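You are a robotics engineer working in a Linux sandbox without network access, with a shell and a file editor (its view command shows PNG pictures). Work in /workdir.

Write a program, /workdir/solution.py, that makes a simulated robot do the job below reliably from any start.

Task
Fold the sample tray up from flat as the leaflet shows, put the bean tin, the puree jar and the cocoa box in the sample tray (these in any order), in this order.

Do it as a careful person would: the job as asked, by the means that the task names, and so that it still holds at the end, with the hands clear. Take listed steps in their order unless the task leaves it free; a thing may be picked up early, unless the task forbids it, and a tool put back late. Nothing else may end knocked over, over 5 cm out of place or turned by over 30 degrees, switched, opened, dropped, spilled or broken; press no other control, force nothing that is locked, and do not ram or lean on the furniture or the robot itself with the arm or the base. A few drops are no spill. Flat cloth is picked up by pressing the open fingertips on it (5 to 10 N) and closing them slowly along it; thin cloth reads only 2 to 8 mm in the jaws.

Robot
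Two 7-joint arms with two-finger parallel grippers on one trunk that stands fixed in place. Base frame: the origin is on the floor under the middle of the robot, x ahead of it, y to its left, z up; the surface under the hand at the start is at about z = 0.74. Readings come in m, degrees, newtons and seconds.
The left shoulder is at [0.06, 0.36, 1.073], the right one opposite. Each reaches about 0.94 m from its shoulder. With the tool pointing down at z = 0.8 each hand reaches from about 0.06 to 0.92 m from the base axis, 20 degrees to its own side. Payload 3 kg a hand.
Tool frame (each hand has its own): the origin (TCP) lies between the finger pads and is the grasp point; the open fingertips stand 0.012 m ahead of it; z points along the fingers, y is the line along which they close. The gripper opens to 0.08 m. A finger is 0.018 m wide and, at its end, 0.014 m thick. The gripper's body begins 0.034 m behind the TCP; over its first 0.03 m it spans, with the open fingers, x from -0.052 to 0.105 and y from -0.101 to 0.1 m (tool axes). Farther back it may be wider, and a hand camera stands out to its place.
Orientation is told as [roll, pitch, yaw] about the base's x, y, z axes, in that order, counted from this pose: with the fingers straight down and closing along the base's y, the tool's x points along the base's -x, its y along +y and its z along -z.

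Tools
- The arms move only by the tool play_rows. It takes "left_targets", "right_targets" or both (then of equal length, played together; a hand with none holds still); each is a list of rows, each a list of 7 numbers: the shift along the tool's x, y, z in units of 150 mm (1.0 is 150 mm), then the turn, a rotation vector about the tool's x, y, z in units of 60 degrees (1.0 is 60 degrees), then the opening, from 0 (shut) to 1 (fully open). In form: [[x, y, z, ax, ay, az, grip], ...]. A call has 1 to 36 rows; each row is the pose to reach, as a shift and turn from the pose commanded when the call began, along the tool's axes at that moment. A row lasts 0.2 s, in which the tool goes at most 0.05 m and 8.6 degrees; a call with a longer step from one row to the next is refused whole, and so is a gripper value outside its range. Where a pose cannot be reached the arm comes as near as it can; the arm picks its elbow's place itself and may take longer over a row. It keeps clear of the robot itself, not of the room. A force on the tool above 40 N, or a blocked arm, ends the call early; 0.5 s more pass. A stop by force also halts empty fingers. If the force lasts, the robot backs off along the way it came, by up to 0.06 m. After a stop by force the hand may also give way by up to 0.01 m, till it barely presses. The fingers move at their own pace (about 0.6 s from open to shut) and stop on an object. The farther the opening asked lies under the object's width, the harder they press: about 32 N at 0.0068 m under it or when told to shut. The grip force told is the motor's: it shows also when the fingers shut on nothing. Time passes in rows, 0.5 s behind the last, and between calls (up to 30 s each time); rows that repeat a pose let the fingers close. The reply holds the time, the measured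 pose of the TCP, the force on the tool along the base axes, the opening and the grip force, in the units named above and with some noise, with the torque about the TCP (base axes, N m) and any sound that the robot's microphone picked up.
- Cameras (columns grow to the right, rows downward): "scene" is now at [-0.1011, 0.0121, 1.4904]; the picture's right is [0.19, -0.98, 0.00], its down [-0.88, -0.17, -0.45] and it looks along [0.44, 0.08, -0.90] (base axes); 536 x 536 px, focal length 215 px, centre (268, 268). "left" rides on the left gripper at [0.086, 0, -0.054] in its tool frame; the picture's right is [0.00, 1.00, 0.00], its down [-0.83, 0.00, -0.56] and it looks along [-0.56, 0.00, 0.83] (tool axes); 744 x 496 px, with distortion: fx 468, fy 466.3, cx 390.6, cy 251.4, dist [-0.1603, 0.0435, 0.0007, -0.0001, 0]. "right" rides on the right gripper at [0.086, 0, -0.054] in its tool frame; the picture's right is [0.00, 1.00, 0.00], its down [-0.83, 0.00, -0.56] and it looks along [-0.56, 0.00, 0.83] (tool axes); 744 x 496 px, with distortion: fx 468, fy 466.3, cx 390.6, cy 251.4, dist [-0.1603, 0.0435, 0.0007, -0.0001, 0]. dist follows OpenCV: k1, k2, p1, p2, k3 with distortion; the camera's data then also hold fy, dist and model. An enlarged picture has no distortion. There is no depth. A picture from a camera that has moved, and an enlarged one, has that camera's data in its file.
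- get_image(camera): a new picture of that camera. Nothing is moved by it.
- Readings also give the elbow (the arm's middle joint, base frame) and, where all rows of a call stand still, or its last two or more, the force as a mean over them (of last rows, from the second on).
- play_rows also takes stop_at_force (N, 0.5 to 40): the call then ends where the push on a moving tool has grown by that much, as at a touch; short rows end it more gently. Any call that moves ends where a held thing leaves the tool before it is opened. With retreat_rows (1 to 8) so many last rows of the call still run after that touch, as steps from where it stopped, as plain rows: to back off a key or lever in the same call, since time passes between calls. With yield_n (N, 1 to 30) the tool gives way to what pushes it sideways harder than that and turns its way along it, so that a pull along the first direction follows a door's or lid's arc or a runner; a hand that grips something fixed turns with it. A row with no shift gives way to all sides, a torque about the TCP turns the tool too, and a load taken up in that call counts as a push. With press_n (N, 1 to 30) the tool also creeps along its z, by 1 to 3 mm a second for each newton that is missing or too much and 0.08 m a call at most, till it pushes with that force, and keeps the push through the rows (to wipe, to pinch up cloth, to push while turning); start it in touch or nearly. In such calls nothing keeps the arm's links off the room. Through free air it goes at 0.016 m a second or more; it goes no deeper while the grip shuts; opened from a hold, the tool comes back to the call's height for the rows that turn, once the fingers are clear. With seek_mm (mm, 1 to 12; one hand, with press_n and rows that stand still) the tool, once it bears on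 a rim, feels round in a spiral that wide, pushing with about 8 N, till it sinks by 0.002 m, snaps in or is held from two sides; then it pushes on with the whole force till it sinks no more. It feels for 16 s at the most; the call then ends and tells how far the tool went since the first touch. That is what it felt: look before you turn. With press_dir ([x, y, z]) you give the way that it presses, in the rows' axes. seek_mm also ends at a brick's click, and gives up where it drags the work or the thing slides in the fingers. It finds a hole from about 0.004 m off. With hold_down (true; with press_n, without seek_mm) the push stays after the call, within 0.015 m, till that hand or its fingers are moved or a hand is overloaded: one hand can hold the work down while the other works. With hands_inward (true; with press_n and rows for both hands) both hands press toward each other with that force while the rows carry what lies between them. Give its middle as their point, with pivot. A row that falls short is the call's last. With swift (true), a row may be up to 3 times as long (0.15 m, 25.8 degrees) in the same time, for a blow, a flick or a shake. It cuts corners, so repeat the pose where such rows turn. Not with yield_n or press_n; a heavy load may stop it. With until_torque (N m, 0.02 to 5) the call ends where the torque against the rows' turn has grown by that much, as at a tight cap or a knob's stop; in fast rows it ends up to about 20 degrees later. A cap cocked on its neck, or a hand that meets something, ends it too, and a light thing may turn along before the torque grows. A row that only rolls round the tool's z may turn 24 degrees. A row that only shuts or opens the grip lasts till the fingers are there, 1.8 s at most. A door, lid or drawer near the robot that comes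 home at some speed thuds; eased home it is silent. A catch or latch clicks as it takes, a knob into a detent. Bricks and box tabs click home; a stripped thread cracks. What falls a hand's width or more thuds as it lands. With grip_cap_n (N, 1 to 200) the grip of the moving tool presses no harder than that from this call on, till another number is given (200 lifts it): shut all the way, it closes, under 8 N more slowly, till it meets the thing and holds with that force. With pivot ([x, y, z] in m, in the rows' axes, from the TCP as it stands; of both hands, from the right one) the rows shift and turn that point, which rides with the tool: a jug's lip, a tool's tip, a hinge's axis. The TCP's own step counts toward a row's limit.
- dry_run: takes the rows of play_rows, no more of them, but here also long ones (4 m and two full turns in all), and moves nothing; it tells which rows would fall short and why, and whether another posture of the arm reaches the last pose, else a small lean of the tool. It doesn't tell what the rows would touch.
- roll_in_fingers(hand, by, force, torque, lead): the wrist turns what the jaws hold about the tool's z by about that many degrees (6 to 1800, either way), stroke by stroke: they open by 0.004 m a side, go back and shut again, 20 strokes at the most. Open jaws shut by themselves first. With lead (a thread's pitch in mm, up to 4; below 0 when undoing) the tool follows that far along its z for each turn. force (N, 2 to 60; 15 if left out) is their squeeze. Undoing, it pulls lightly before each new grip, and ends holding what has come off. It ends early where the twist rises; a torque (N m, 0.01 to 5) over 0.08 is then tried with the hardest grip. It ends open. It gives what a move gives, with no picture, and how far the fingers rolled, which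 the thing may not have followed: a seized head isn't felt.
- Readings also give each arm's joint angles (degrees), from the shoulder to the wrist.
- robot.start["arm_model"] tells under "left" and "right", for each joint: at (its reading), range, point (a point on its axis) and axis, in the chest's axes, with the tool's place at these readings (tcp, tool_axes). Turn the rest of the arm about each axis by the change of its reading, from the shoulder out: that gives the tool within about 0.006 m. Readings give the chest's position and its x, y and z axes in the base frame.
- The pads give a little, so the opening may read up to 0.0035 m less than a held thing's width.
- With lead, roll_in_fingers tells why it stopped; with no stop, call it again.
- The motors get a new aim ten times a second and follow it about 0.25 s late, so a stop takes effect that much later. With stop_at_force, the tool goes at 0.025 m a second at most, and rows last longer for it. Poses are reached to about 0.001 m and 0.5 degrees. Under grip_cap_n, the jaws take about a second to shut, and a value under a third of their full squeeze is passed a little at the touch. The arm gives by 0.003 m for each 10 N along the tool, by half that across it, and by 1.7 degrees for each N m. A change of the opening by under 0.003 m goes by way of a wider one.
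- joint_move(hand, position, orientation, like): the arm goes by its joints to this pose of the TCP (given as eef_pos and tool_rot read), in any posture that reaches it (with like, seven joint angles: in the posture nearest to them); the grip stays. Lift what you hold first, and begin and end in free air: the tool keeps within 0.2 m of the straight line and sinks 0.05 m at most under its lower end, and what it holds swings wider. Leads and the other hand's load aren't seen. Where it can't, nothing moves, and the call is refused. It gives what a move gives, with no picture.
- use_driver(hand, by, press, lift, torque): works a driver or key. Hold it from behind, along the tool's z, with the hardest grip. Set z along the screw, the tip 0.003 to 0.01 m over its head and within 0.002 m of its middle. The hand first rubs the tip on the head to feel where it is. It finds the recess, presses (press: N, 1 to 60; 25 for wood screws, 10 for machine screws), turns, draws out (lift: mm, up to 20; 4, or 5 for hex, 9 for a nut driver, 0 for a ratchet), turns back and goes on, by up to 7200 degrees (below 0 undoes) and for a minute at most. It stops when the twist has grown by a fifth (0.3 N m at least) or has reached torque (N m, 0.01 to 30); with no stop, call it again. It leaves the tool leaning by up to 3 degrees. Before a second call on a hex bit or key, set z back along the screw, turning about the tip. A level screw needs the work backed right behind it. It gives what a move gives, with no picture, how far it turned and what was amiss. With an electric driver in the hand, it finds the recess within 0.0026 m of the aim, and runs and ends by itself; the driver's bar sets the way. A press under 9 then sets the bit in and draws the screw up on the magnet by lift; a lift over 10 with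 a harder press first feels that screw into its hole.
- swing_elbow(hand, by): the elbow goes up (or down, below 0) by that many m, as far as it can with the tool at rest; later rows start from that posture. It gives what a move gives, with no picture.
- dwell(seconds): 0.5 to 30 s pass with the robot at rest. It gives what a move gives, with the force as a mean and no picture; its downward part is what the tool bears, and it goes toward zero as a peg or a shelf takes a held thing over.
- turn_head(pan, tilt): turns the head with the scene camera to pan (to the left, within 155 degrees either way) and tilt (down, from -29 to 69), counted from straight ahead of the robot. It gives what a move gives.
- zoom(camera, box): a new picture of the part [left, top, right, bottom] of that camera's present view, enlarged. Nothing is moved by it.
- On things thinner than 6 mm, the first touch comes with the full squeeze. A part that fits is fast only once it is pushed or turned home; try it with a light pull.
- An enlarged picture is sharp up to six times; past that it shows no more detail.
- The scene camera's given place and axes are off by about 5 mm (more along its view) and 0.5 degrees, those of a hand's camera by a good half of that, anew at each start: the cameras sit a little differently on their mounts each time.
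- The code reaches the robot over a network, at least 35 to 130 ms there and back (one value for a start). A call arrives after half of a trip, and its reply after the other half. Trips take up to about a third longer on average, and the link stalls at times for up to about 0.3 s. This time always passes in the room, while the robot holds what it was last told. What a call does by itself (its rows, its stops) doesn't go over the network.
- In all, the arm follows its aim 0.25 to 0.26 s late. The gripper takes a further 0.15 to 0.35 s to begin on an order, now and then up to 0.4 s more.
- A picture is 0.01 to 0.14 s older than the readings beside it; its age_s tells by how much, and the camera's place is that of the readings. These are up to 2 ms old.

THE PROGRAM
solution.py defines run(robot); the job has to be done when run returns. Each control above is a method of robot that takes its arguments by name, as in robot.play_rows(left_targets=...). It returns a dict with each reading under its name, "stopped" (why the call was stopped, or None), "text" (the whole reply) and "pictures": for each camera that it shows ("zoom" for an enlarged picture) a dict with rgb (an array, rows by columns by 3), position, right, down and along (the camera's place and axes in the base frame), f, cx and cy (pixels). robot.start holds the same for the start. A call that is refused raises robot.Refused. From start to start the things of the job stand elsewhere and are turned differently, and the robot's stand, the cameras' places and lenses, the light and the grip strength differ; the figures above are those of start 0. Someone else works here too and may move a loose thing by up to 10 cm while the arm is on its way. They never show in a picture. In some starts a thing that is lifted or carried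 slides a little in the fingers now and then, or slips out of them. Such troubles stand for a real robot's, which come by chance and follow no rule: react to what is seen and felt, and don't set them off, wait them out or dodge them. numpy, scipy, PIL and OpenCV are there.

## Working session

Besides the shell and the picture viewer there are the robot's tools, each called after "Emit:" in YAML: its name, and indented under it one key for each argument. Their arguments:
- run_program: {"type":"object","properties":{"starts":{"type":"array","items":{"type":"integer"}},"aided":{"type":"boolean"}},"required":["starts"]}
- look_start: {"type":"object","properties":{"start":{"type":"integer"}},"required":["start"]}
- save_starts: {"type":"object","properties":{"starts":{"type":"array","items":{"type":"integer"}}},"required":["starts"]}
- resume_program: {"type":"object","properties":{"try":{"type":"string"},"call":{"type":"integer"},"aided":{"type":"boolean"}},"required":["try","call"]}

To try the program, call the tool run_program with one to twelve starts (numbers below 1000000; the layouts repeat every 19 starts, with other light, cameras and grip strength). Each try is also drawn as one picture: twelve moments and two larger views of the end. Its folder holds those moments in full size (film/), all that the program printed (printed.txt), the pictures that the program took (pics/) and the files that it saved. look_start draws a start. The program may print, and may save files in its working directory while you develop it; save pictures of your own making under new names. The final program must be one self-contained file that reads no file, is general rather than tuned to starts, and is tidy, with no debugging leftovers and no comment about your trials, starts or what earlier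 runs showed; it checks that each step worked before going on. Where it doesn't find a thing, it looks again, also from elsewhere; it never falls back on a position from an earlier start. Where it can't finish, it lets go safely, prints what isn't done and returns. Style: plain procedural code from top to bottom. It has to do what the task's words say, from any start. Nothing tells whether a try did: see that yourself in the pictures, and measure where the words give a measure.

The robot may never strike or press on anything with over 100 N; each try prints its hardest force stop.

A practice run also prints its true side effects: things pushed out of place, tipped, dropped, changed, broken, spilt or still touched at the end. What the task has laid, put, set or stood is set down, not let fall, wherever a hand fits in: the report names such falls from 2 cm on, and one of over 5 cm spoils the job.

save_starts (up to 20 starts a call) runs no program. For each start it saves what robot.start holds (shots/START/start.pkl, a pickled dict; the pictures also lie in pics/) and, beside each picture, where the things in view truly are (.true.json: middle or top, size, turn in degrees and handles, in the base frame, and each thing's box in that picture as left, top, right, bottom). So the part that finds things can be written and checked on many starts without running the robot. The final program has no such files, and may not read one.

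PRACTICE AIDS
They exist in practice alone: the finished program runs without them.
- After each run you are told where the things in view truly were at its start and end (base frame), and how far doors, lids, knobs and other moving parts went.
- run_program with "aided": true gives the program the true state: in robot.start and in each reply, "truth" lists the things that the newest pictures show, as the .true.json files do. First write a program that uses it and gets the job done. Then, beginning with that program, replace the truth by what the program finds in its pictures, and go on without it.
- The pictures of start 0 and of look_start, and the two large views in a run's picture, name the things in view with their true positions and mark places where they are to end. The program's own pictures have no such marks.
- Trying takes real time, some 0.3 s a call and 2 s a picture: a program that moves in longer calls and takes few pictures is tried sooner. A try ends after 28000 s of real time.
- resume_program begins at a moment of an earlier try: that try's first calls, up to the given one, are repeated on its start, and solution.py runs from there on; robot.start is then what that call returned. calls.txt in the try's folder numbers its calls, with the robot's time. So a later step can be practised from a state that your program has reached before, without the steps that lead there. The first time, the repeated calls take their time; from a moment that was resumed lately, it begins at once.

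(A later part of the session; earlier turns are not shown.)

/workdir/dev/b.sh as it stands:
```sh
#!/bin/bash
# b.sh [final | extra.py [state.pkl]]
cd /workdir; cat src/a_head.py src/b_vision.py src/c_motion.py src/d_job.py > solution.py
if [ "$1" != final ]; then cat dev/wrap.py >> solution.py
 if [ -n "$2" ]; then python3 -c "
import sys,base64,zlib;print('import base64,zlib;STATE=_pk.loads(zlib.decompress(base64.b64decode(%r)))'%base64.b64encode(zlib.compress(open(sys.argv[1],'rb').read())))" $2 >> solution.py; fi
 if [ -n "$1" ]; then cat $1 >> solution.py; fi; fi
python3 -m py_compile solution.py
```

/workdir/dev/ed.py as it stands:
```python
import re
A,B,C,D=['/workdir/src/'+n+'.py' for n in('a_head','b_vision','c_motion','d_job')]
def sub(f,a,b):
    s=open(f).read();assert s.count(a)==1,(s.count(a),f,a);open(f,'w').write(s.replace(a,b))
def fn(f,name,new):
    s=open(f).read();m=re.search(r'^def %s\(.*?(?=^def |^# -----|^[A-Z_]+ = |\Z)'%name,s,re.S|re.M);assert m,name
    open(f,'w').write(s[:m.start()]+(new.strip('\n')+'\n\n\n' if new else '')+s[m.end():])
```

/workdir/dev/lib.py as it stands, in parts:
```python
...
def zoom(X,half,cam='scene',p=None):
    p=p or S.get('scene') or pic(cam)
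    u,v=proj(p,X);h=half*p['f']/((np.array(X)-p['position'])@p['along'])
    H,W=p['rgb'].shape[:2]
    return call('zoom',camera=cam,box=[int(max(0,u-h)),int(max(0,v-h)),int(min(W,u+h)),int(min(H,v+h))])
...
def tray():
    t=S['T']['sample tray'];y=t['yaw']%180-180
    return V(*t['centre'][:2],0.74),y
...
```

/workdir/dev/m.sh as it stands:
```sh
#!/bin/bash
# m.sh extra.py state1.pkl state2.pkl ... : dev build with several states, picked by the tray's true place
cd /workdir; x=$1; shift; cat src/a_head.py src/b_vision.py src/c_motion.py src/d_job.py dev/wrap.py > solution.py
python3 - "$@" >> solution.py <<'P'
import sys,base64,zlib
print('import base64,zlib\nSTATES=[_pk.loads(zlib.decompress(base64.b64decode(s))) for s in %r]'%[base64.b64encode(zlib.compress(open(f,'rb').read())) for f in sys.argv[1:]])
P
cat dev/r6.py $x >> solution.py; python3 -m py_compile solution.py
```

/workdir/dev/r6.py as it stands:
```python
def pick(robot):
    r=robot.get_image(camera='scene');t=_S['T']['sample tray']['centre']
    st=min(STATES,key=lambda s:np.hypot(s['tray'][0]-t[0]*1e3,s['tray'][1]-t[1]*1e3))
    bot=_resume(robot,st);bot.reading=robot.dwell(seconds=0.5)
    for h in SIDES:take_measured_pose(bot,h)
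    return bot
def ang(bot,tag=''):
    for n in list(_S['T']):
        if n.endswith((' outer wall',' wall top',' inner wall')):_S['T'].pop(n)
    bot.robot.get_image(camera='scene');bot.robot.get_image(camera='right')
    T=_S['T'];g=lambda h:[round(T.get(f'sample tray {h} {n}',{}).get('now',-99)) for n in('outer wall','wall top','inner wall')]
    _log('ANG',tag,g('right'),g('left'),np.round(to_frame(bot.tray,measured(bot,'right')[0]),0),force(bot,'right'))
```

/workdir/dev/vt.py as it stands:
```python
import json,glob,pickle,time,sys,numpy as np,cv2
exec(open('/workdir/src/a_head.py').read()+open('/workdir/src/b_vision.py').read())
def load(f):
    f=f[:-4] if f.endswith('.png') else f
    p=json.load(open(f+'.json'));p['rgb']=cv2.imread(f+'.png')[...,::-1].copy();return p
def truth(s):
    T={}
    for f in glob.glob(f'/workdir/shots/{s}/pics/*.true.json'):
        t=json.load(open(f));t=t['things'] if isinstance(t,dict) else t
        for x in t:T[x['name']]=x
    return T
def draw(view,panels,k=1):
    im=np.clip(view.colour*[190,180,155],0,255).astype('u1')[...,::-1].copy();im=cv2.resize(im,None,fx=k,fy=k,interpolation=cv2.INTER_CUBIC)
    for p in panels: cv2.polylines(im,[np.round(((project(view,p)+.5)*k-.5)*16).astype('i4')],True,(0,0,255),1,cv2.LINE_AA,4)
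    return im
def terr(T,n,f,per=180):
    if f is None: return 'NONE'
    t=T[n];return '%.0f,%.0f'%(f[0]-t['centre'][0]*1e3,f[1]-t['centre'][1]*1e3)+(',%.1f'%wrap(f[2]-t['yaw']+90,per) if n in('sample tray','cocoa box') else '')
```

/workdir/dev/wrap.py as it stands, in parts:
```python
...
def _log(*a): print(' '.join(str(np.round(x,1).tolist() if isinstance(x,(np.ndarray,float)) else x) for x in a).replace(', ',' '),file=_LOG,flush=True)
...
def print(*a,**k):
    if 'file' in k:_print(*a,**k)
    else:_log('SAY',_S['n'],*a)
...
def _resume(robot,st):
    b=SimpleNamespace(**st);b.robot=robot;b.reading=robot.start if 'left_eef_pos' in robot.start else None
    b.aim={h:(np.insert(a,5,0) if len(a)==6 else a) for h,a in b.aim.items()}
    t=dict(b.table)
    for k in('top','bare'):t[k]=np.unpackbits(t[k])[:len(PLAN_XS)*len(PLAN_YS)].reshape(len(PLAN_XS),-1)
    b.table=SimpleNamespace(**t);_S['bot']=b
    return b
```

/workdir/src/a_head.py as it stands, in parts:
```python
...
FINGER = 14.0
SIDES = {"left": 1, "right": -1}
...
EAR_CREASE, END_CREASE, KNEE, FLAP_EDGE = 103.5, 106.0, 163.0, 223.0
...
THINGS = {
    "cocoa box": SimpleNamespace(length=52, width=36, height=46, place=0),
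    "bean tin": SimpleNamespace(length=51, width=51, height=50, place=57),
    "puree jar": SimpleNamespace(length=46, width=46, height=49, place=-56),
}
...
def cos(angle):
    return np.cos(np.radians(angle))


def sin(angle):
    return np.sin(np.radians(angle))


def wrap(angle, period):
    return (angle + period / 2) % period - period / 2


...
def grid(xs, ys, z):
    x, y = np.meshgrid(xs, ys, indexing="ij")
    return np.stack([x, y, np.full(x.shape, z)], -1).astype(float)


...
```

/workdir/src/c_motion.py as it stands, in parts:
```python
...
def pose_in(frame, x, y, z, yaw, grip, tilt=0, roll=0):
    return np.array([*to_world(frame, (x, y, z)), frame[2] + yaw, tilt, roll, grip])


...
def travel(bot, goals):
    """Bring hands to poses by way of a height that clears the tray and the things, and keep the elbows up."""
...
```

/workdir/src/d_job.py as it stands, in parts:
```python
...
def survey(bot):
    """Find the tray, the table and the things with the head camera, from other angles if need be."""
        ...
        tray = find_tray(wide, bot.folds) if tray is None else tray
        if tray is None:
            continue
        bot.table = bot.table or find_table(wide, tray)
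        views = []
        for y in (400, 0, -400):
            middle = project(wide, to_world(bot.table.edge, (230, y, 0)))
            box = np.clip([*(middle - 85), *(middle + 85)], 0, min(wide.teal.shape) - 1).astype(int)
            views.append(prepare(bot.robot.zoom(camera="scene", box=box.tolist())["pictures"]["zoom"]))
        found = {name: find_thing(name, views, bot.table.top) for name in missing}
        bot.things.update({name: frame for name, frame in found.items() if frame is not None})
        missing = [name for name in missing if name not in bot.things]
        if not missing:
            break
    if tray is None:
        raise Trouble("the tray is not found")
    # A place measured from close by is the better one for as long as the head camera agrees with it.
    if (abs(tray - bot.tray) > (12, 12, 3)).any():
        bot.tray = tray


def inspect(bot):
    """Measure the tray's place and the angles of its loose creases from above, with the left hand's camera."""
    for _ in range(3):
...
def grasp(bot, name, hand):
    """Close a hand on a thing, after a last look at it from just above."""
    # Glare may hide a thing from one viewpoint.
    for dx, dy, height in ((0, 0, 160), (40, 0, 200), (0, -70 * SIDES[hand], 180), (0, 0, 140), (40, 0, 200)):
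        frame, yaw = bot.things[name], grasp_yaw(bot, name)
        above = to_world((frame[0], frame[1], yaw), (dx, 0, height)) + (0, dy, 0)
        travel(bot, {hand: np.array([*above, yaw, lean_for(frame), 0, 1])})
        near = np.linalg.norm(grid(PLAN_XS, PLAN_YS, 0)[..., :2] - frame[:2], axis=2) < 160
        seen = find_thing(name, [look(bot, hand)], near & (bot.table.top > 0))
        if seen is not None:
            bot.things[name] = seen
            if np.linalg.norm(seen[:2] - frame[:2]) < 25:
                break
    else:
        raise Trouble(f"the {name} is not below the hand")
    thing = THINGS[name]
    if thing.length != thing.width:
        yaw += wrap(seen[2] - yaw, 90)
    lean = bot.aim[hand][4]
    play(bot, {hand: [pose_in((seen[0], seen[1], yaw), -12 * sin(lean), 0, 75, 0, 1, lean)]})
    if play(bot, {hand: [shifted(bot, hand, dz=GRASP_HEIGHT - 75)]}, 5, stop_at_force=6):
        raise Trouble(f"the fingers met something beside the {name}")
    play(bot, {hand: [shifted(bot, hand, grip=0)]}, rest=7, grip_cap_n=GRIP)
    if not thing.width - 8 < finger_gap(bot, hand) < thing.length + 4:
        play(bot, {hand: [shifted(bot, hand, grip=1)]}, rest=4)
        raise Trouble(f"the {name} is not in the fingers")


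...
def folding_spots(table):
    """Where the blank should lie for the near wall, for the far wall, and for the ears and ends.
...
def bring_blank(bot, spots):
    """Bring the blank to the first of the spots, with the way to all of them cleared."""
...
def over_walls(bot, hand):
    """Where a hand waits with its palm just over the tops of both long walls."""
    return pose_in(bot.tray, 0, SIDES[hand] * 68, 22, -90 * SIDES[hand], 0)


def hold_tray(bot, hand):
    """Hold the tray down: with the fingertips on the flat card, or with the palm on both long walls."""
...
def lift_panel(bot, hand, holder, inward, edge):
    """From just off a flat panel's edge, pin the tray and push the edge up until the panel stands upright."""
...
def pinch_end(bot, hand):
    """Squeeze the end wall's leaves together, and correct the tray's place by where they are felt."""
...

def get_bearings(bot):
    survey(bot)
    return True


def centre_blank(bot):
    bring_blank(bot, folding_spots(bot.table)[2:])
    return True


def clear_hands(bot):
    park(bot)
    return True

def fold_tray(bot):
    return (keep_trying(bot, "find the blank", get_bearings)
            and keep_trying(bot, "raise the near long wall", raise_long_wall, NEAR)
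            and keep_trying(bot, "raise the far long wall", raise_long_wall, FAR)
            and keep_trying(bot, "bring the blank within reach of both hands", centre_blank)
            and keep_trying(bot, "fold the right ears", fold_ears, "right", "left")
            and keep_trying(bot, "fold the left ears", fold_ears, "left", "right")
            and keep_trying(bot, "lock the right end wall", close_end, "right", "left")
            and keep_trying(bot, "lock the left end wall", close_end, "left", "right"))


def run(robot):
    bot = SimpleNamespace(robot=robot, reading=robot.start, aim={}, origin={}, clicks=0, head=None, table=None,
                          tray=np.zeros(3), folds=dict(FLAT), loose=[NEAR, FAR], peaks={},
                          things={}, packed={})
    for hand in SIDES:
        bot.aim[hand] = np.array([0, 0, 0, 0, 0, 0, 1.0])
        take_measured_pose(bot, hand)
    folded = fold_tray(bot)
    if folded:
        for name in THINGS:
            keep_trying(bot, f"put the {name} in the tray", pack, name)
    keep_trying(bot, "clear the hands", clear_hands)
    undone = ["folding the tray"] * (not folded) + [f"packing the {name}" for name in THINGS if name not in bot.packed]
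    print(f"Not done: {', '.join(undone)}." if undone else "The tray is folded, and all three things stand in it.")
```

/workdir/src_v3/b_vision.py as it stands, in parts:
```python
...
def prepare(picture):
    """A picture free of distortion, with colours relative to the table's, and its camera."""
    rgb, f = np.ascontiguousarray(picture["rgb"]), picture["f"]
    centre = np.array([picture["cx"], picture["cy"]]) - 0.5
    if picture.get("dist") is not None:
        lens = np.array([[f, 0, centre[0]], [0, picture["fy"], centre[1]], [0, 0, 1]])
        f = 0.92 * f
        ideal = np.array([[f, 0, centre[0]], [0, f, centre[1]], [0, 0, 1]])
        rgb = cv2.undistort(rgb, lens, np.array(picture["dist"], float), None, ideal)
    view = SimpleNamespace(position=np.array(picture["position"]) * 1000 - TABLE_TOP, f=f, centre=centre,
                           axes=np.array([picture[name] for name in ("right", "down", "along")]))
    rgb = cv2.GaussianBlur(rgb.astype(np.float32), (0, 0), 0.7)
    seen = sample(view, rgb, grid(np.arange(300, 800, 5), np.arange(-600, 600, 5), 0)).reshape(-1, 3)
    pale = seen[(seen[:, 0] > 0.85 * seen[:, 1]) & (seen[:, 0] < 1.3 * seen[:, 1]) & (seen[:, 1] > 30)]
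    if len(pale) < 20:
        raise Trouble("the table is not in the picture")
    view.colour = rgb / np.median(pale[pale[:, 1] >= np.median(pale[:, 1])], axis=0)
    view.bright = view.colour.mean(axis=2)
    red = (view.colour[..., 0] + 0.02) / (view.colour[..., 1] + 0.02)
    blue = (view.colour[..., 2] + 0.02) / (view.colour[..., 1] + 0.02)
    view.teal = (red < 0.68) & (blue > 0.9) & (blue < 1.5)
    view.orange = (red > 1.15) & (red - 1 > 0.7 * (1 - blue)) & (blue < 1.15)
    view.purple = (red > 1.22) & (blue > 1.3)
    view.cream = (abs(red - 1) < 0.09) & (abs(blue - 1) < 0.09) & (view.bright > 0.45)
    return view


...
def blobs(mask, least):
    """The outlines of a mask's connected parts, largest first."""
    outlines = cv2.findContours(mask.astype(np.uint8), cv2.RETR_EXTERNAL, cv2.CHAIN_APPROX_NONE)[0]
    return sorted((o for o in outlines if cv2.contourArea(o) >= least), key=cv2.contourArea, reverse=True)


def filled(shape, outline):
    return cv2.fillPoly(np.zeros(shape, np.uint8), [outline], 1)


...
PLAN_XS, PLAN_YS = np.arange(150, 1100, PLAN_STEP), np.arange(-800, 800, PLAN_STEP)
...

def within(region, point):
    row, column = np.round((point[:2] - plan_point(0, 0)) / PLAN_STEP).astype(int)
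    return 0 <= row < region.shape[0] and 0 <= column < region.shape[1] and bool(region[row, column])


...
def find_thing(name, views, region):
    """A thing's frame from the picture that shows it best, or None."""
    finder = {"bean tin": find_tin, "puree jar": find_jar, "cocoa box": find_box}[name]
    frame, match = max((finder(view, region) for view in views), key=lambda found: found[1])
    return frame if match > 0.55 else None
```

```bash
cd /workdir; cp -r src src_v4; python3 - <<'E'
import sys;sys.path.insert(0,'dev')
from ed import *
fn(D,'roll_end','''
def back_at(bot, hand, y, z, grip=0.0, roll=0.0):
    """A pose at a hand's own end, leaning outward by `roll`, with the tip of the inner finger's back at y, z."""
    end, offset = SIDES[hand], FINGER + 40 * grip
    return pose_in(bot.tray, 0, end * (y + offset * cos(roll)), z - offset * sin(roll), 0, grip, roll=-end * roll)


def pad_at(bot, hand, y, z, grip, roll):
    """The same, with the tip of the outer finger's pad at y, z."""
    offset = FINGER + 80 * grip
    return back_at(bot, hand, y - offset * cos(roll), z + offset * sin(roll), grip, roll)


def raise_fresh_end(bot, hand, holder, slope):
    """Lift an end's inner wall and push on it until the outer wall has risen enough for a finger to get under it."""
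    first = back_at(bot, hand, FLAP_EDGE + 11, 6 if slope < 25 else 12)
    travel(bot, {holder: over_walls(bot, holder), hand: first})
    if slope < 25:
        lift_panel(bot, hand, holder, np.array([0, -SIDES[hand], 0]), FLAP_EDGE)
    else:
        hold_tray(bot, holder)
        play(bot, {hand: [back_at(bot, hand, 166 + 45 * cos(a), 45 * sin(a)) for a in range(20, 81, 5)]}, 5, 0)
    # The finger leans away before it slides down, or its back would wedge on the wall's edge.
    path = [back_at(bot, hand, 176, 47, 0, 22), back_at(bot, hand, 174, 32, 0, 22)]
    for angle in range(25, 101, 3):
        radius, roll = np.interp(angle, [75, 100], [71, 75]), np.interp(angle, [25, 90], [22, 40])
        grip = np.interp(angle, [25, 70], [0, 0.9])
        path.append(back_at(bot, hand, END_CREASE + radius * cos(angle), 1.5 + radius * sin(angle), grip, roll))
    play(bot, {hand: path}, 4, 0)
    scoop = np.linspace((160, 20, 0.9), (120, 38, 0.5), 12)
    play(bot, {hand: [pad_at(bot, hand, y, z, grip, 40) for y, z, grip in scoop]}, rest=0)


def raise_bent_end(bot, hand, holder):
    """An inner wall that has been bent before is too limp to pull the outer one up; the outer finger does that."""
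    travel(bot, {holder: over_walls(bot, holder), hand: pad_at(bot, hand, 215, 62, 1, 40)})
    hold_tray(bot, holder)
    if bot.folds["outer", SIDES[hand]] < 70:
        way = [(174, 13), (160, 13), (145, 24), (128, 37), (107, 42)]
        play(bot, {hand: [pad_at(bot, hand, y, z, 1, 40) for y, z in way]}, 4, 10)
        play(bot, {hand: [pad_at(bot, hand, y, z, 1, 40) for y, z in ((150, 50), (215, 90))]}, 8, 0)
    play(bot, {hand: [pad_at(bot, hand, 235, 36, 0.5, 40)]}, 10, 3)
    play(bot, {hand: [pad_at(bot, hand, 120, 38, 0.5, 40)]}, 3, 0)


def roll_end(bot, hand, holder):
    """Stand an end's outer wall against the ears and roll the inner wall over them, between the fingers."""
    slope = bot.folds["outer", SIDES[hand]] + bot.folds["inner", SIDES[hand]]
    if slope < 85:
        raise_fresh_end(bot, hand, holder, slope)
    else:
        raise_bent_end(bot, hand, holder)
    play(bot, {hand: [pad_at(bot, hand, 108, 38, 0.5, 35), pad_at(bot, hand, 108, 22, 0.5, 20)]}, 3, 0)
    closing = zip((109, 110, 111, 112), (0.45, 0.39, 0.31, 0.22), (15, 10, 5, 0))
    play(bot, {hand: [pad_at(bot, hand, y, 22, grip, roll) for y, grip, roll in closing]}, rest=0)
''')
E
cat > /tmp/x.py <<'E'
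_play=play
def stepplay(bot,paths,*a,**k):
    name=_sys._getframe(1).f_code.co_name
    if name in('raise_fresh_end','raise_bent_end','roll_end'):
        (h,p),=paths.items();n=max(len(p)//4,1) if len(p)>5 else 1
        for i in range(0,len(p),n):
            r=_play(bot,{h:p[i:i+n]},*a,**k);ang(bot,f'{name[6:11]}{i}')
        return r
    return _play(bot,paths,*a,**k)
play=stepplay
def main(robot):
    bot=pick(robot);hand,holder,end='right','left',-1
    for _ in range(4):
        try:
            roll_end(bot,hand,holder);break
        except Trouble as e:
            _log('SAY',e)
            if 'meet_edge' not in _tb.format_exc() and 'touch_down' not in _tb.format_exc():return
    pinch_end(bot,hand);ang(bot,'pinch')
E
dev/m.sh /tmp/x.py runs/055_start38/state276.pkl runs/055_start42/state285.pkl runs/055_start48/state283.pkl
```

```text
(no output)
```

Emit:
resume_program:
  try: "055_start42"
  call: 284
  aided: true

```text
start 42: the program ran to its end; ended at 661 s after 74 calls; force stops 0; side effects: sample tray left side is still touched; sample tray left inner is still touched; sample tray front is still touched; sample tray back is still touched; picture: runs/060_start42/film.png
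truly, at the start (base frame, m): sample tray middle [0.573, 0.027, 0.741], turned 134.0 degrees; bean tin middle [0.477, 0.397, 0.765], turned -74.0 degrees; sample tray inside top [0.57, 0.024, 0.742], turned 134.0 degrees; puree jar middle [0.669, -0.321, 0.764], turned 1.0 degrees; cocoa box middle [0.602, -0.24, 0.763], turned -51.0 degrees; sample tray left back ear middle [0.598, -0.133, 0.741], turned to 0.0 degrees (shut 90.0, open 0.0); sample tray left inner wall middle [0.709, -0.114, 0.741], turned to 0.0 degrees (shut 90.0, open 0.0); sample tray left wall top middle [0.688, -0.092, 0.741], turned to 0.0 degrees (shut 90.0, open 0.0); sample tray left outer wall middle [0.666, -0.07, 0.741], turned to 0.0 degrees (shut 90.0, open 0.0); sample tray right front ear middle [0.547, 0.187, 0.741], turned to 0.0 degrees (shut 90.0, open 0.0); sample tray front wall middle [0.64, 0.093, 0.741], turned to 0.0 degrees (shut 90.0, open 0.0); sample tray back wall middle [0.505, -0.039, 0.741], turned to 0.0 degrees (shut 90.0, open 0.0); sample tray right outer wall middle [0.479, 0.123, 0.741], turned to 0.0 degrees (shut 90.0, open 0.0); sample tray right inner wall middle [0.436, 0.167, 0.741], turned to 0.0 degrees (shut 90.0, open 0.0); sample tray left front ear middle [0.732, -0.004, 0.741], turned to 0.0 degrees (shut 90.0, open 0.0); sample tray right back ear middle [0.413, 0.057, 0.741], turned to 0.0 degrees (shut 90.0, open 0.0)
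truly, at the end (base frame, m): sample tray middle [0.574, 0.001, 0.741], turned 92.0 degrees; bean tin middle [0.477, 0.397, 0.765], turned -74.0 degrees; sample tray inside top [0.57, 0.001, 0.742], turned 92.0 degrees; puree jar middle [0.669, -0.321, 0.764], turned 1.0 degrees; cocoa box middle [0.472, -0.312, 0.763], turned -51.0 degrees; sample tray left inner wall middle [0.578, -0.1, 0.773], turned to 125.0 degrees (shut 90.0, open 0.0); sample tray left outer wall middle [0.578, -0.104, 0.77], turned to 90.4 degrees (shut 90.0, open 0.0); sample tray left wall top middle [0.578, -0.102, 0.799], turned to 54.5 degrees (shut 90.0, open 0.0); sample tray left back ear middle [0.54, -0.104, 0.769], turned to 90.0 degrees (shut 90.0, open 0.0); sample tray left front ear middle [0.616, -0.1, 0.769], turned to 90.0 degrees (shut 90.0, open 0.0); sample tray right front ear middle [0.607, 0.107, 0.769], turned to 87.7 degrees (shut 90.0, open 0.0); sample tray right back ear middle [0.531, 0.104, 0.769], turned to 87.3 degrees (shut 90.0, open 0.0); sample tray right outer wall middle [0.568, 0.136, 0.741], turned to 0.0 degrees (shut 90.0, open 0.0); sample tray front wall middle [0.641, 0.004, 0.77], turned to 87.0 degrees (shut 90.0, open 0.0); sample tray back wall middle [0.506, -0.002, 0.77], turned to 87.2 degrees (shut 90.0, open 0.0); sample tray right wall top middle [0.567, 0.167, 0.741], turned to 0.5 degrees (shut 90.0, open 0.0)
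truly, parts that move: sample tray left back ear turns from 90 (shut) to 0 (open) degrees: 0 at the start, 0 to 90.2 on the way, 90 at the end; sample tray left inner wall turns from 90 (shut) to 0 (open) degrees: 0 at the start, 0 to 142.5 on the way, 125 at the end; sample tray left wall top turns from 90 (shut) to 0 (open) degrees: 0 at the start, 0 to 54.5 on the way, 54.5 at the end; sample tray left outer wall turns from 90 (shut) to 0 (open) degrees: 0 at the start, 0 to 90.6 on the way, 90.4 at the end; sample tray right front ear turns from 90 (shut) to 0 (open) degrees: 0 at the start, 0 to 87.8 on the way, 87.7 at the end; sample tray front wall turns from 90 (shut) to 0 (open) degrees: 0 at the start, 0 to 87.3 on the way, 87 at the end; sample tray back wall turns from 90 (shut) to 0 (open) degrees: 0 at the start, 0 to 88.3 on the way, 87.2 at the end; sample tray right outer wall turns from 90 (shut) to 0 (open) degrees: 0 at the start, 0 to 0 on the way, 0 at the end
```

```bash
cd /workdir; for r in $(ls -d runs/* | tail -1); do echo $r; grep -E "^(ANG|CRASH|RAISE|SAY)" $r/log.txt | cut -c1-120; done
```

```text
runs/060_start42
ANG fresh0 [0 1 0] [11 10 78] [-2.0 -185.0 34.0] [0.9 -0.7 -0.8]
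ANG fresh7 [0 1 0] [30 10 82] [-2.0 -178.0 41.0] [0.4 -0.7 0.1]
ANG fresh14 [0 1 0] [50 10 80] [-2.0 -160.0 42.0] [0.1 -0.0 0.3]
ANG fresh21 [0 1 0] [72 10 84] [-2.0 -131.0 43.0] [-0.8 -0.5 1.9]
ANG fresh0 [0 1 0] [74 10 84] [-2.0 -127.0 45.0] [0.6 -0.7 0.6]
ANG fresh3 [0 1 0] [76 10 87] [-2.0 -120.0 47.0] [0.9 0.3 1.5]
ANG fresh6 [0 1 -99] [80 10 88] [-3.0 -112.0 49.0] [1.1 -1.3 1.7]
ANG fresh9 [0 1 -99] [83 9 87] [-2.0 -105.0 51.0] [-1.5 -0.9 2.0]
ANG nd0 [0 1 -99] [90 9 86] [-3.0 -92.0 50.0] [-0.5 0.4 1.1]
ANG nd1 [0 1 -99] [90 9 122] [-2.0 -89.0 27.0] [0.4 -0.9 2.1]
ANG nd0 [0 1 -99] [88 8 130] [-3.0 -92.0 25.0] [-0.1 0.9 -0.1]
ANG nd1 [0 1 -99] [90 9 138] [-2.0 -96.0 23.0] [-0.0 1.1 0.4]
ANG nd2 [0 1 -99] [90 13 142] [-3.0 -99.0 21.0] [-0.4 1.9 -0.8]
ANG nd3 [0 1 -99] [91 31 136] [-3.0 -103.0 21.0] [0.3 4.0 -0.7]
ANG pinch [0 0 -99] [90 54 125] [-2.0 -105.0 21.0] [0.8 -0.0 0.0]
```

```bash
cd /workdir; cat > /tmp/jb.py <<'E'
import sys;sys.path.insert(0,'dev')
from vt import *
from multiprocessing import Pool
def one(r):
    out=[]
    fs=sorted(glob.glob(r+'/pics/*_right.png'))[-6:]+sorted(glob.glob(r+'/pics/*_left.png'))[-2:]+sorted(glob.glob(r+'/pics/*_zoom.png'))[:3]
    for f in fs:
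        try:v=prepare(load(f))
        except Trouble:continue
        for o in blobs(v.purple,250)[:2]:
            m=filled(v.purple.shape,o)>0
            out.append('%s%.2f'%(f.split('_')[-1][0],np.percentile(v.bright[m],15)))
    return r[-7:],' '.join(out)
for x in Pool(6).map(one,sorted(glob.glob('runs/055*'))):print(*x)
E
python3 /tmp/jb.py; nproc
```

```text
start22 r0.51 z0.48 z0.08 z0.51
start25 r0.39 r0.40 l0.42 z0.45 z0.48
start38 r0.49 r0.52 r0.29 z0.44 z0.45
start39 r0.30 r0.47 r0.29 r0.47 l0.48 z0.42 z0.43
start42 r0.48 r0.41 z0.41 z0.43
start45 r0.60 r0.49 r0.28 r0.28 r0.49 l0.51 z0.46 z0.47
start48 r0.43 z0.40
start49 r0.49 r0.33 r0.33 r0.45 l0.48 z0.44
start51 r0.47 z0.43 z0.43
start52 r0.49 r0.42 r0.42 r0.11 r0.42 l0.50 z0.10 z0.44 z0.10 z0.46
start55 r0.47 l0.51 z0.38
start56 r0.43 r0.31 r0.44 l0.50 z0.46 z0.48
2
```

```bash
cd /workdir; python3 - <<'E'
import sys;sys.path.insert(0,'dev')
from ed import *
sub(B,"view.purple = (red > 1.22) & (blue > 1.3)","view.purple = (red > 1.22) & (blue > 1.3) & (view.bright > 0.18)")
sub(B,'''def within(region, point):''','''def around(point, radius):
    return np.linalg.norm(grid(PLAN_XS, PLAN_YS, 0)[..., :2] - point[:2], axis=2) < radius


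def within(region, point):''')
fn(C,'look','''
def look(bot, camera, box=None):
    """A new picture from a camera, or an enlarged part of its view."""
    if box is None:
        view = prepare(bot.robot.get_image(camera=camera)["pictures"][camera])
    else:
        view = prepare(bot.robot.zoom(camera=camera, box=box)["pictures"]["zoom"])
    if camera == "scene":
        view.position[:2] -= bot.head_error
    return view
''')
sub(D,'''            views.append(prepare(bot.robot.zoom(camera="scene", box=box.tolist())["pictures"]["zoom"]))
        found = {name: find_thing(name, views, bot.table.top) for name in missing}
''','''            views.append(look(bot, "scene", box.tolist()))
        found = {name: find_thing(name, views, bot.table.top) for name in missing}
        # A place where the hand has looked for a thing in vain is the last choice.
        for name in set(missing) & set(bot.missed):
            elsewhere = find_thing(name, views, bot.table.top & ~around(bot.missed[name], 80))
            found[name] = found[name] if elsewhere is None else elsewhere
''')
sub(D,'''        bot.tray = tray


def inspect''','''        bot.tray = tray
    return tray


def inspect''')
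sub(D,'''    # Glare may hide a thing from one viewpoint.
''','''    bot.missed[name] = bot.things[name]
    # Glare may hide a thing from one viewpoint.
''')
sub(D,'''        near = np.linalg.norm(grid(PLAN_XS, PLAN_YS, 0)[..., :2] - frame[:2], axis=2) < 160
        seen = find_thing(name, [look(bot, hand)], near & (bot.table.top > 0))
''','''        seen = find_thing(name, [look(bot, hand)], bot.table.top & around(frame, 160))
''')
sub(D,'''    thing = THINGS[name]
    if thing.length != thing.width:
        yaw +=''','''    del bot.missed[name]
    thing = THINGS[name]
    if thing.length != thing.width:
        yaw +=''')
fn(D,'get_bearings','''
def get_bearings(bot):
    """Bring the blank in front of the robot, and correct the head camera by where a hand's camera finds it."""
    survey(bot)
    bring_blank(bot, folding_spots(bot.table))
    afar = survey(bot)
    inspect(bot)
    error = afar[:2] - bot.tray[:2]
    if 4 < np.linalg.norm(error) < 30:
        bot.head_error, bot.table = bot.head_error + error, None
        survey(bot)
    return True
''')
sub(D,"things={}, packed={})","things={}, missed={}, packed={}, head_error=np.zeros(2))")
sub(D,'"find the blank", get_bearings','"bring the blank to a free spot", get_bearings')
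sub('/workdir/dev/wrap.py',"b=SimpleNamespace(**st);","b=SimpleNamespace(**{'missed':{},'head_error':np.zeros(2),**st});")
E
cat > /tmp/x.py <<'E'
_play=play
def stepplay(bot,paths,*a,**k):
    name=_sys._getframe(1).f_code.co_name
    if name in('raise_fresh_end','raise_bent_end','roll_end'):
        (h,p),=paths.items();n=max(len(p)//4,1) if len(p)>5 else 1
        for i in range(0,len(p),n):
            r=_play(bot,{h:p[i:i+n]},*a,**k);ang(bot,f'{name[6:11]}{i}')
        return r
    return _play(bot,paths,*a,**k)
play=stepplay
def main(robot):
    bot=pick(robot);hand,holder,end='right','left',-1
    roll_end(bot,hand,holder)
    pinch_end(bot,hand);ang(bot,'pinch')
E
dev/m.sh /tmp/x.py runs/055_start38/state320.pkl runs/055_start42/state327.pkl
```

```text
(no output)
```

Emit:
resume_program:
  try: "055_start38"
  call: 319
  aided: true

```text
start 38: the program ran to its end; ended at 696 s after 58 calls; force stops 0; side effects: sample tray left side is still touched; sample tray left inner is still touched; sample tray front is still touched; sample tray back is still touched; picture: runs/061_start38/film.png
truly, at the start (base frame, m): sample tray middle [0.496, 0.041, 0.741], turned 84.0 degrees; bean tin middle [0.476, 0.354, 0.765], turned 27.0 degrees; sample tray inside top [0.492, 0.041, 0.742], turned 84.0 degrees; puree jar middle [0.576, -0.257, 0.764], turned 158.0 degrees; cocoa box middle [0.36, -0.274, 0.763], turned -75.0 degrees; sample tray right inner wall middle [0.517, 0.235, 0.741], turned to 0.0 degrees (shut 90.0, open 0.0); sample tray right wall top middle [0.514, 0.205, 0.741], turned to 0.0 degrees (shut 90.0, open 0.0); sample tray right outer wall middle [0.51, 0.175, 0.741], turned to 0.0 degrees (shut 90.0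, open 0.0); sample tray right front ear middle [0.603, 0.163, 0.741], turned to 0.0 degrees (shut 90.0, open 0.0); sample tray left front ear middle [0.574, -0.101, 0.741], turned to 0.0 degrees (shut 90.0, open 0.0); sample tray right back ear middle [0.418, 0.183, 0.741], turned to 0.0 degrees (shut 90.0, open 0.0); sample tray left inner wall middle [0.474, -0.154, 0.741], turned to 0.0 degrees (shut 90.0, open 0.0); sample tray left outer wall middle [0.481, -0.093, 0.741], turned to 0.0 degrees (shut 90.0, open 0.0); leaflet middle [0.806, 0.039, 0.873], turned -94.0 degrees; sample tray front wall middle [0.59, 0.031, 0.741], turned to 0.0 degrees (shut 90.0, open 0.0); sample tray back wall middle [0.402, 0.051, 0.741], turned to 0.0 degrees (shut 90.0, open 0.0)
truly, at the end (base frame, m): sample tray middle [0.438, -0.004, 0.741], turned 89.0 degrees; bean tin middle [0.461, 0.42, 0.765], turned 27.0 degrees; sample tray inside top [0.434, -0.004, 0.742], turned 89.0 degrees; puree jar middle [0.564, -0.314, 0.764], turned 156.0 degrees; cocoa box middle [0.376, -0.409, 0.763], turned -76.0 degrees; sample tray left inner wall middle [0.437, -0.105, 0.773], turned to 125.7 degrees (shut 90.0, open 0.0); sample tray left outer wall middle [0.437, -0.109, 0.77], turned to 90.4 degrees (shut 90.0, open 0.0); sample tray left wall top middle [0.437, -0.107, 0.799], turned to 53.7 degrees (shut 90.0, open 0.0); sample tray left front ear middle [0.475, -0.108, 0.769], turned to 90.0 degrees (shut 90.0, open 0.0); sample tray left back ear middle [0.399, -0.107, 0.77], turned to 90.0 degrees (shut 90.0, open 0.0); sample tray right front ear middle [0.477, 0.099, 0.769], turned to 89.6 degrees (shut 90.0, open 0.0); sample tray right back ear middle [0.401, 0.1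, 0.77], turned to 89.6 degrees (shut 90.0, open 0.0); sample tray right outer wall middle [0.44, 0.131, 0.741], turned to 0.0 degrees (shut 90.0, open 0.0); sample tray front wall middle [0.505, -0.005, 0.77], turned to 88.0 degrees (shut 90.0, open 0.0); sample tray right wall top middle [0.44, 0.161, 0.741], turned to 0.4 degrees (shut 90.0, open 0.0); sample tray back wall middle [0.37, -0.003, 0.77], turned to 85.9 degrees (shut 90.0, open 0.0)
truly, parts that move: sample tray right inner wall turns from 90 (shut) to 0 (open) degrees: 0 at the start, 0 to 0 on the way, -0 at the end; sample tray right wall top turns from 90 (shut) to 0 (open) degrees: 0 at the start, 0 to 0.5 on the way, 0.4 at the end; sample tray right outer wall turns from 90 (shut) to 0 (open) degrees: 0 at the start, 0 to 0 on the way, 0 at the end; sample tray right front ear turns from 90 (shut) to 0 (open) degrees: 0 at the start, 0 to 89.7 on the way, 89.6 at the end; sample tray left front ear turns from 90 (shut) to 0 (open) degrees: 0 at the start, 0 to 90.8 on the way, 90 at the end; sample tray right back ear turns from 90 (shut) to 0 (open) degrees: 0 at the start, 0 to 89.7 on the way, 89.6 at the end; sample tray left inner wall turns from 90 (shut) to 0 (open) degrees: 0 at the start, 0 to 155.7 on the way, 125.7 at the end; sample tray left outer wall turns from 90 (shut) to 0 (open) degrees: 0 at the start, 0 to 90.6 on the way, 90.4 at the end
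```

```bash
cd /workdir; for r in $(ls -d runs/* | tail -1); do echo $r; grep -E "^(ANG|CRASH|RAISE|SAY)" $r/log.txt | cut -c1-120; done
```

```text
runs/061_start38
ANG bent_0 [0 0 -99] [18 2 92] [0.0 -142.0 39.0] [-0.0 0.4 0.4]
ANG bent_1 [0 0 -99] [18 2 92] [1.0 -128.0 39.0] [-0.1 -0.2 -0.8]
ANG bent_2 [0 0 -99] [36 1 91] [1.0 -115.0 50.0] [-0.4 -0.2 -0.5]
ANG bent_3 [0 0 -99] [60 0 91] [1.0 -97.0 62.0] [0.1 -1.1 -1.0]
ANG bent_4 [0 0 -99] [89 0 91] [1.0 -77.0 68.0] [-0.5 -1.0 -0.6]
ANG bent_0 [0 0 -99] [46 0 91] [1.0 -118.0 76.0] [0.0 -0.3 0.0]
ANG bent_1 [0 0 0] [46 0 91] [-0.0 -186.0 116.0] [0.4 0.3 -0.2]
ANG bent_0 [0 0 0] [46 0 91] [0.0 -219.0 49.0] [0.9 -0.1 -0.2]
ANG bent_0 [0 0 -99] [73 2 100] [0.0 -104.0 52.0] [-0.6 -0.0 0.4]
ANG nd0 [0 0 -99] [90 2 94] [2.0 -90.0 49.0] [0.8 -1.0 1.3]
ANG nd1 [0 0 -99] [89 4 123] [0.0 -88.0 30.0] [0.3 -2.0 1.7]
ANG nd0 [0 0 -99] [88 5 131] [0.0 -91.0 28.0] [-1.0 1.2 -0.7]
ANG nd1 [0 0 -99] [89 5 138] [0.0 -94.0 26.0] [0.1 0.1 -0.1]
ANG nd2 [0 0 -99] [90 12 142] [1.0 -98.0 24.0] [-1.1 3.2 0.5]
ANG nd3 [0 0 -99] [91 29 136] [1.0 -102.0 23.0] [0.5 3.5 -0.1]
ANG pinch [0 0 -99] [90 54 126] [1.0 -104.0 22.0] [-0.8 -1.8 0.2]
```

```bash
cd /workdir; ls runs | tail -3; grep -n "def raise_fresh_end\|def raise_bent_end\|head_error\|missed" src/*.py | cut -c1-140; dev/b.sh; tail -3 solution.py | cut -c1-100
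```

```text
059_start42
060_start42
061_start38
src/c_motion.py:181:        view.position[:2] -= bot.head_error
src/d_job.py:24:        for name in set(missing) & set(bot.missed):
src/d_job.py:25:            elsewhere = find_thing(name, views, bot.table.top & ~around(bot.missed[name], 80))
src/d_job.py:97:    bot.missed[name] = bot.things[name]
src/d_job.py:110:    del bot.missed[name]
src/d_job.py:443:def raise_fresh_end(bot, hand, holder, slope):
src/d_job.py:463:def raise_bent_end(bot, hand, holder):
src/d_job.py:631:        bot.head_error, bot.table = bot.head_error + error, None
src/d_job.py:660:                          things={}, missed={}, packed={}, head_error=np.zeros(2))
    for k in('top','bare'):t[k]=np.unpackbits(t[k])[:len(PLAN_XS)*len(PLAN_YS)].reshape(len(PLAN_XS)
    b.table=SimpleNamespace(**t);_S['bot']=b
    return b
```

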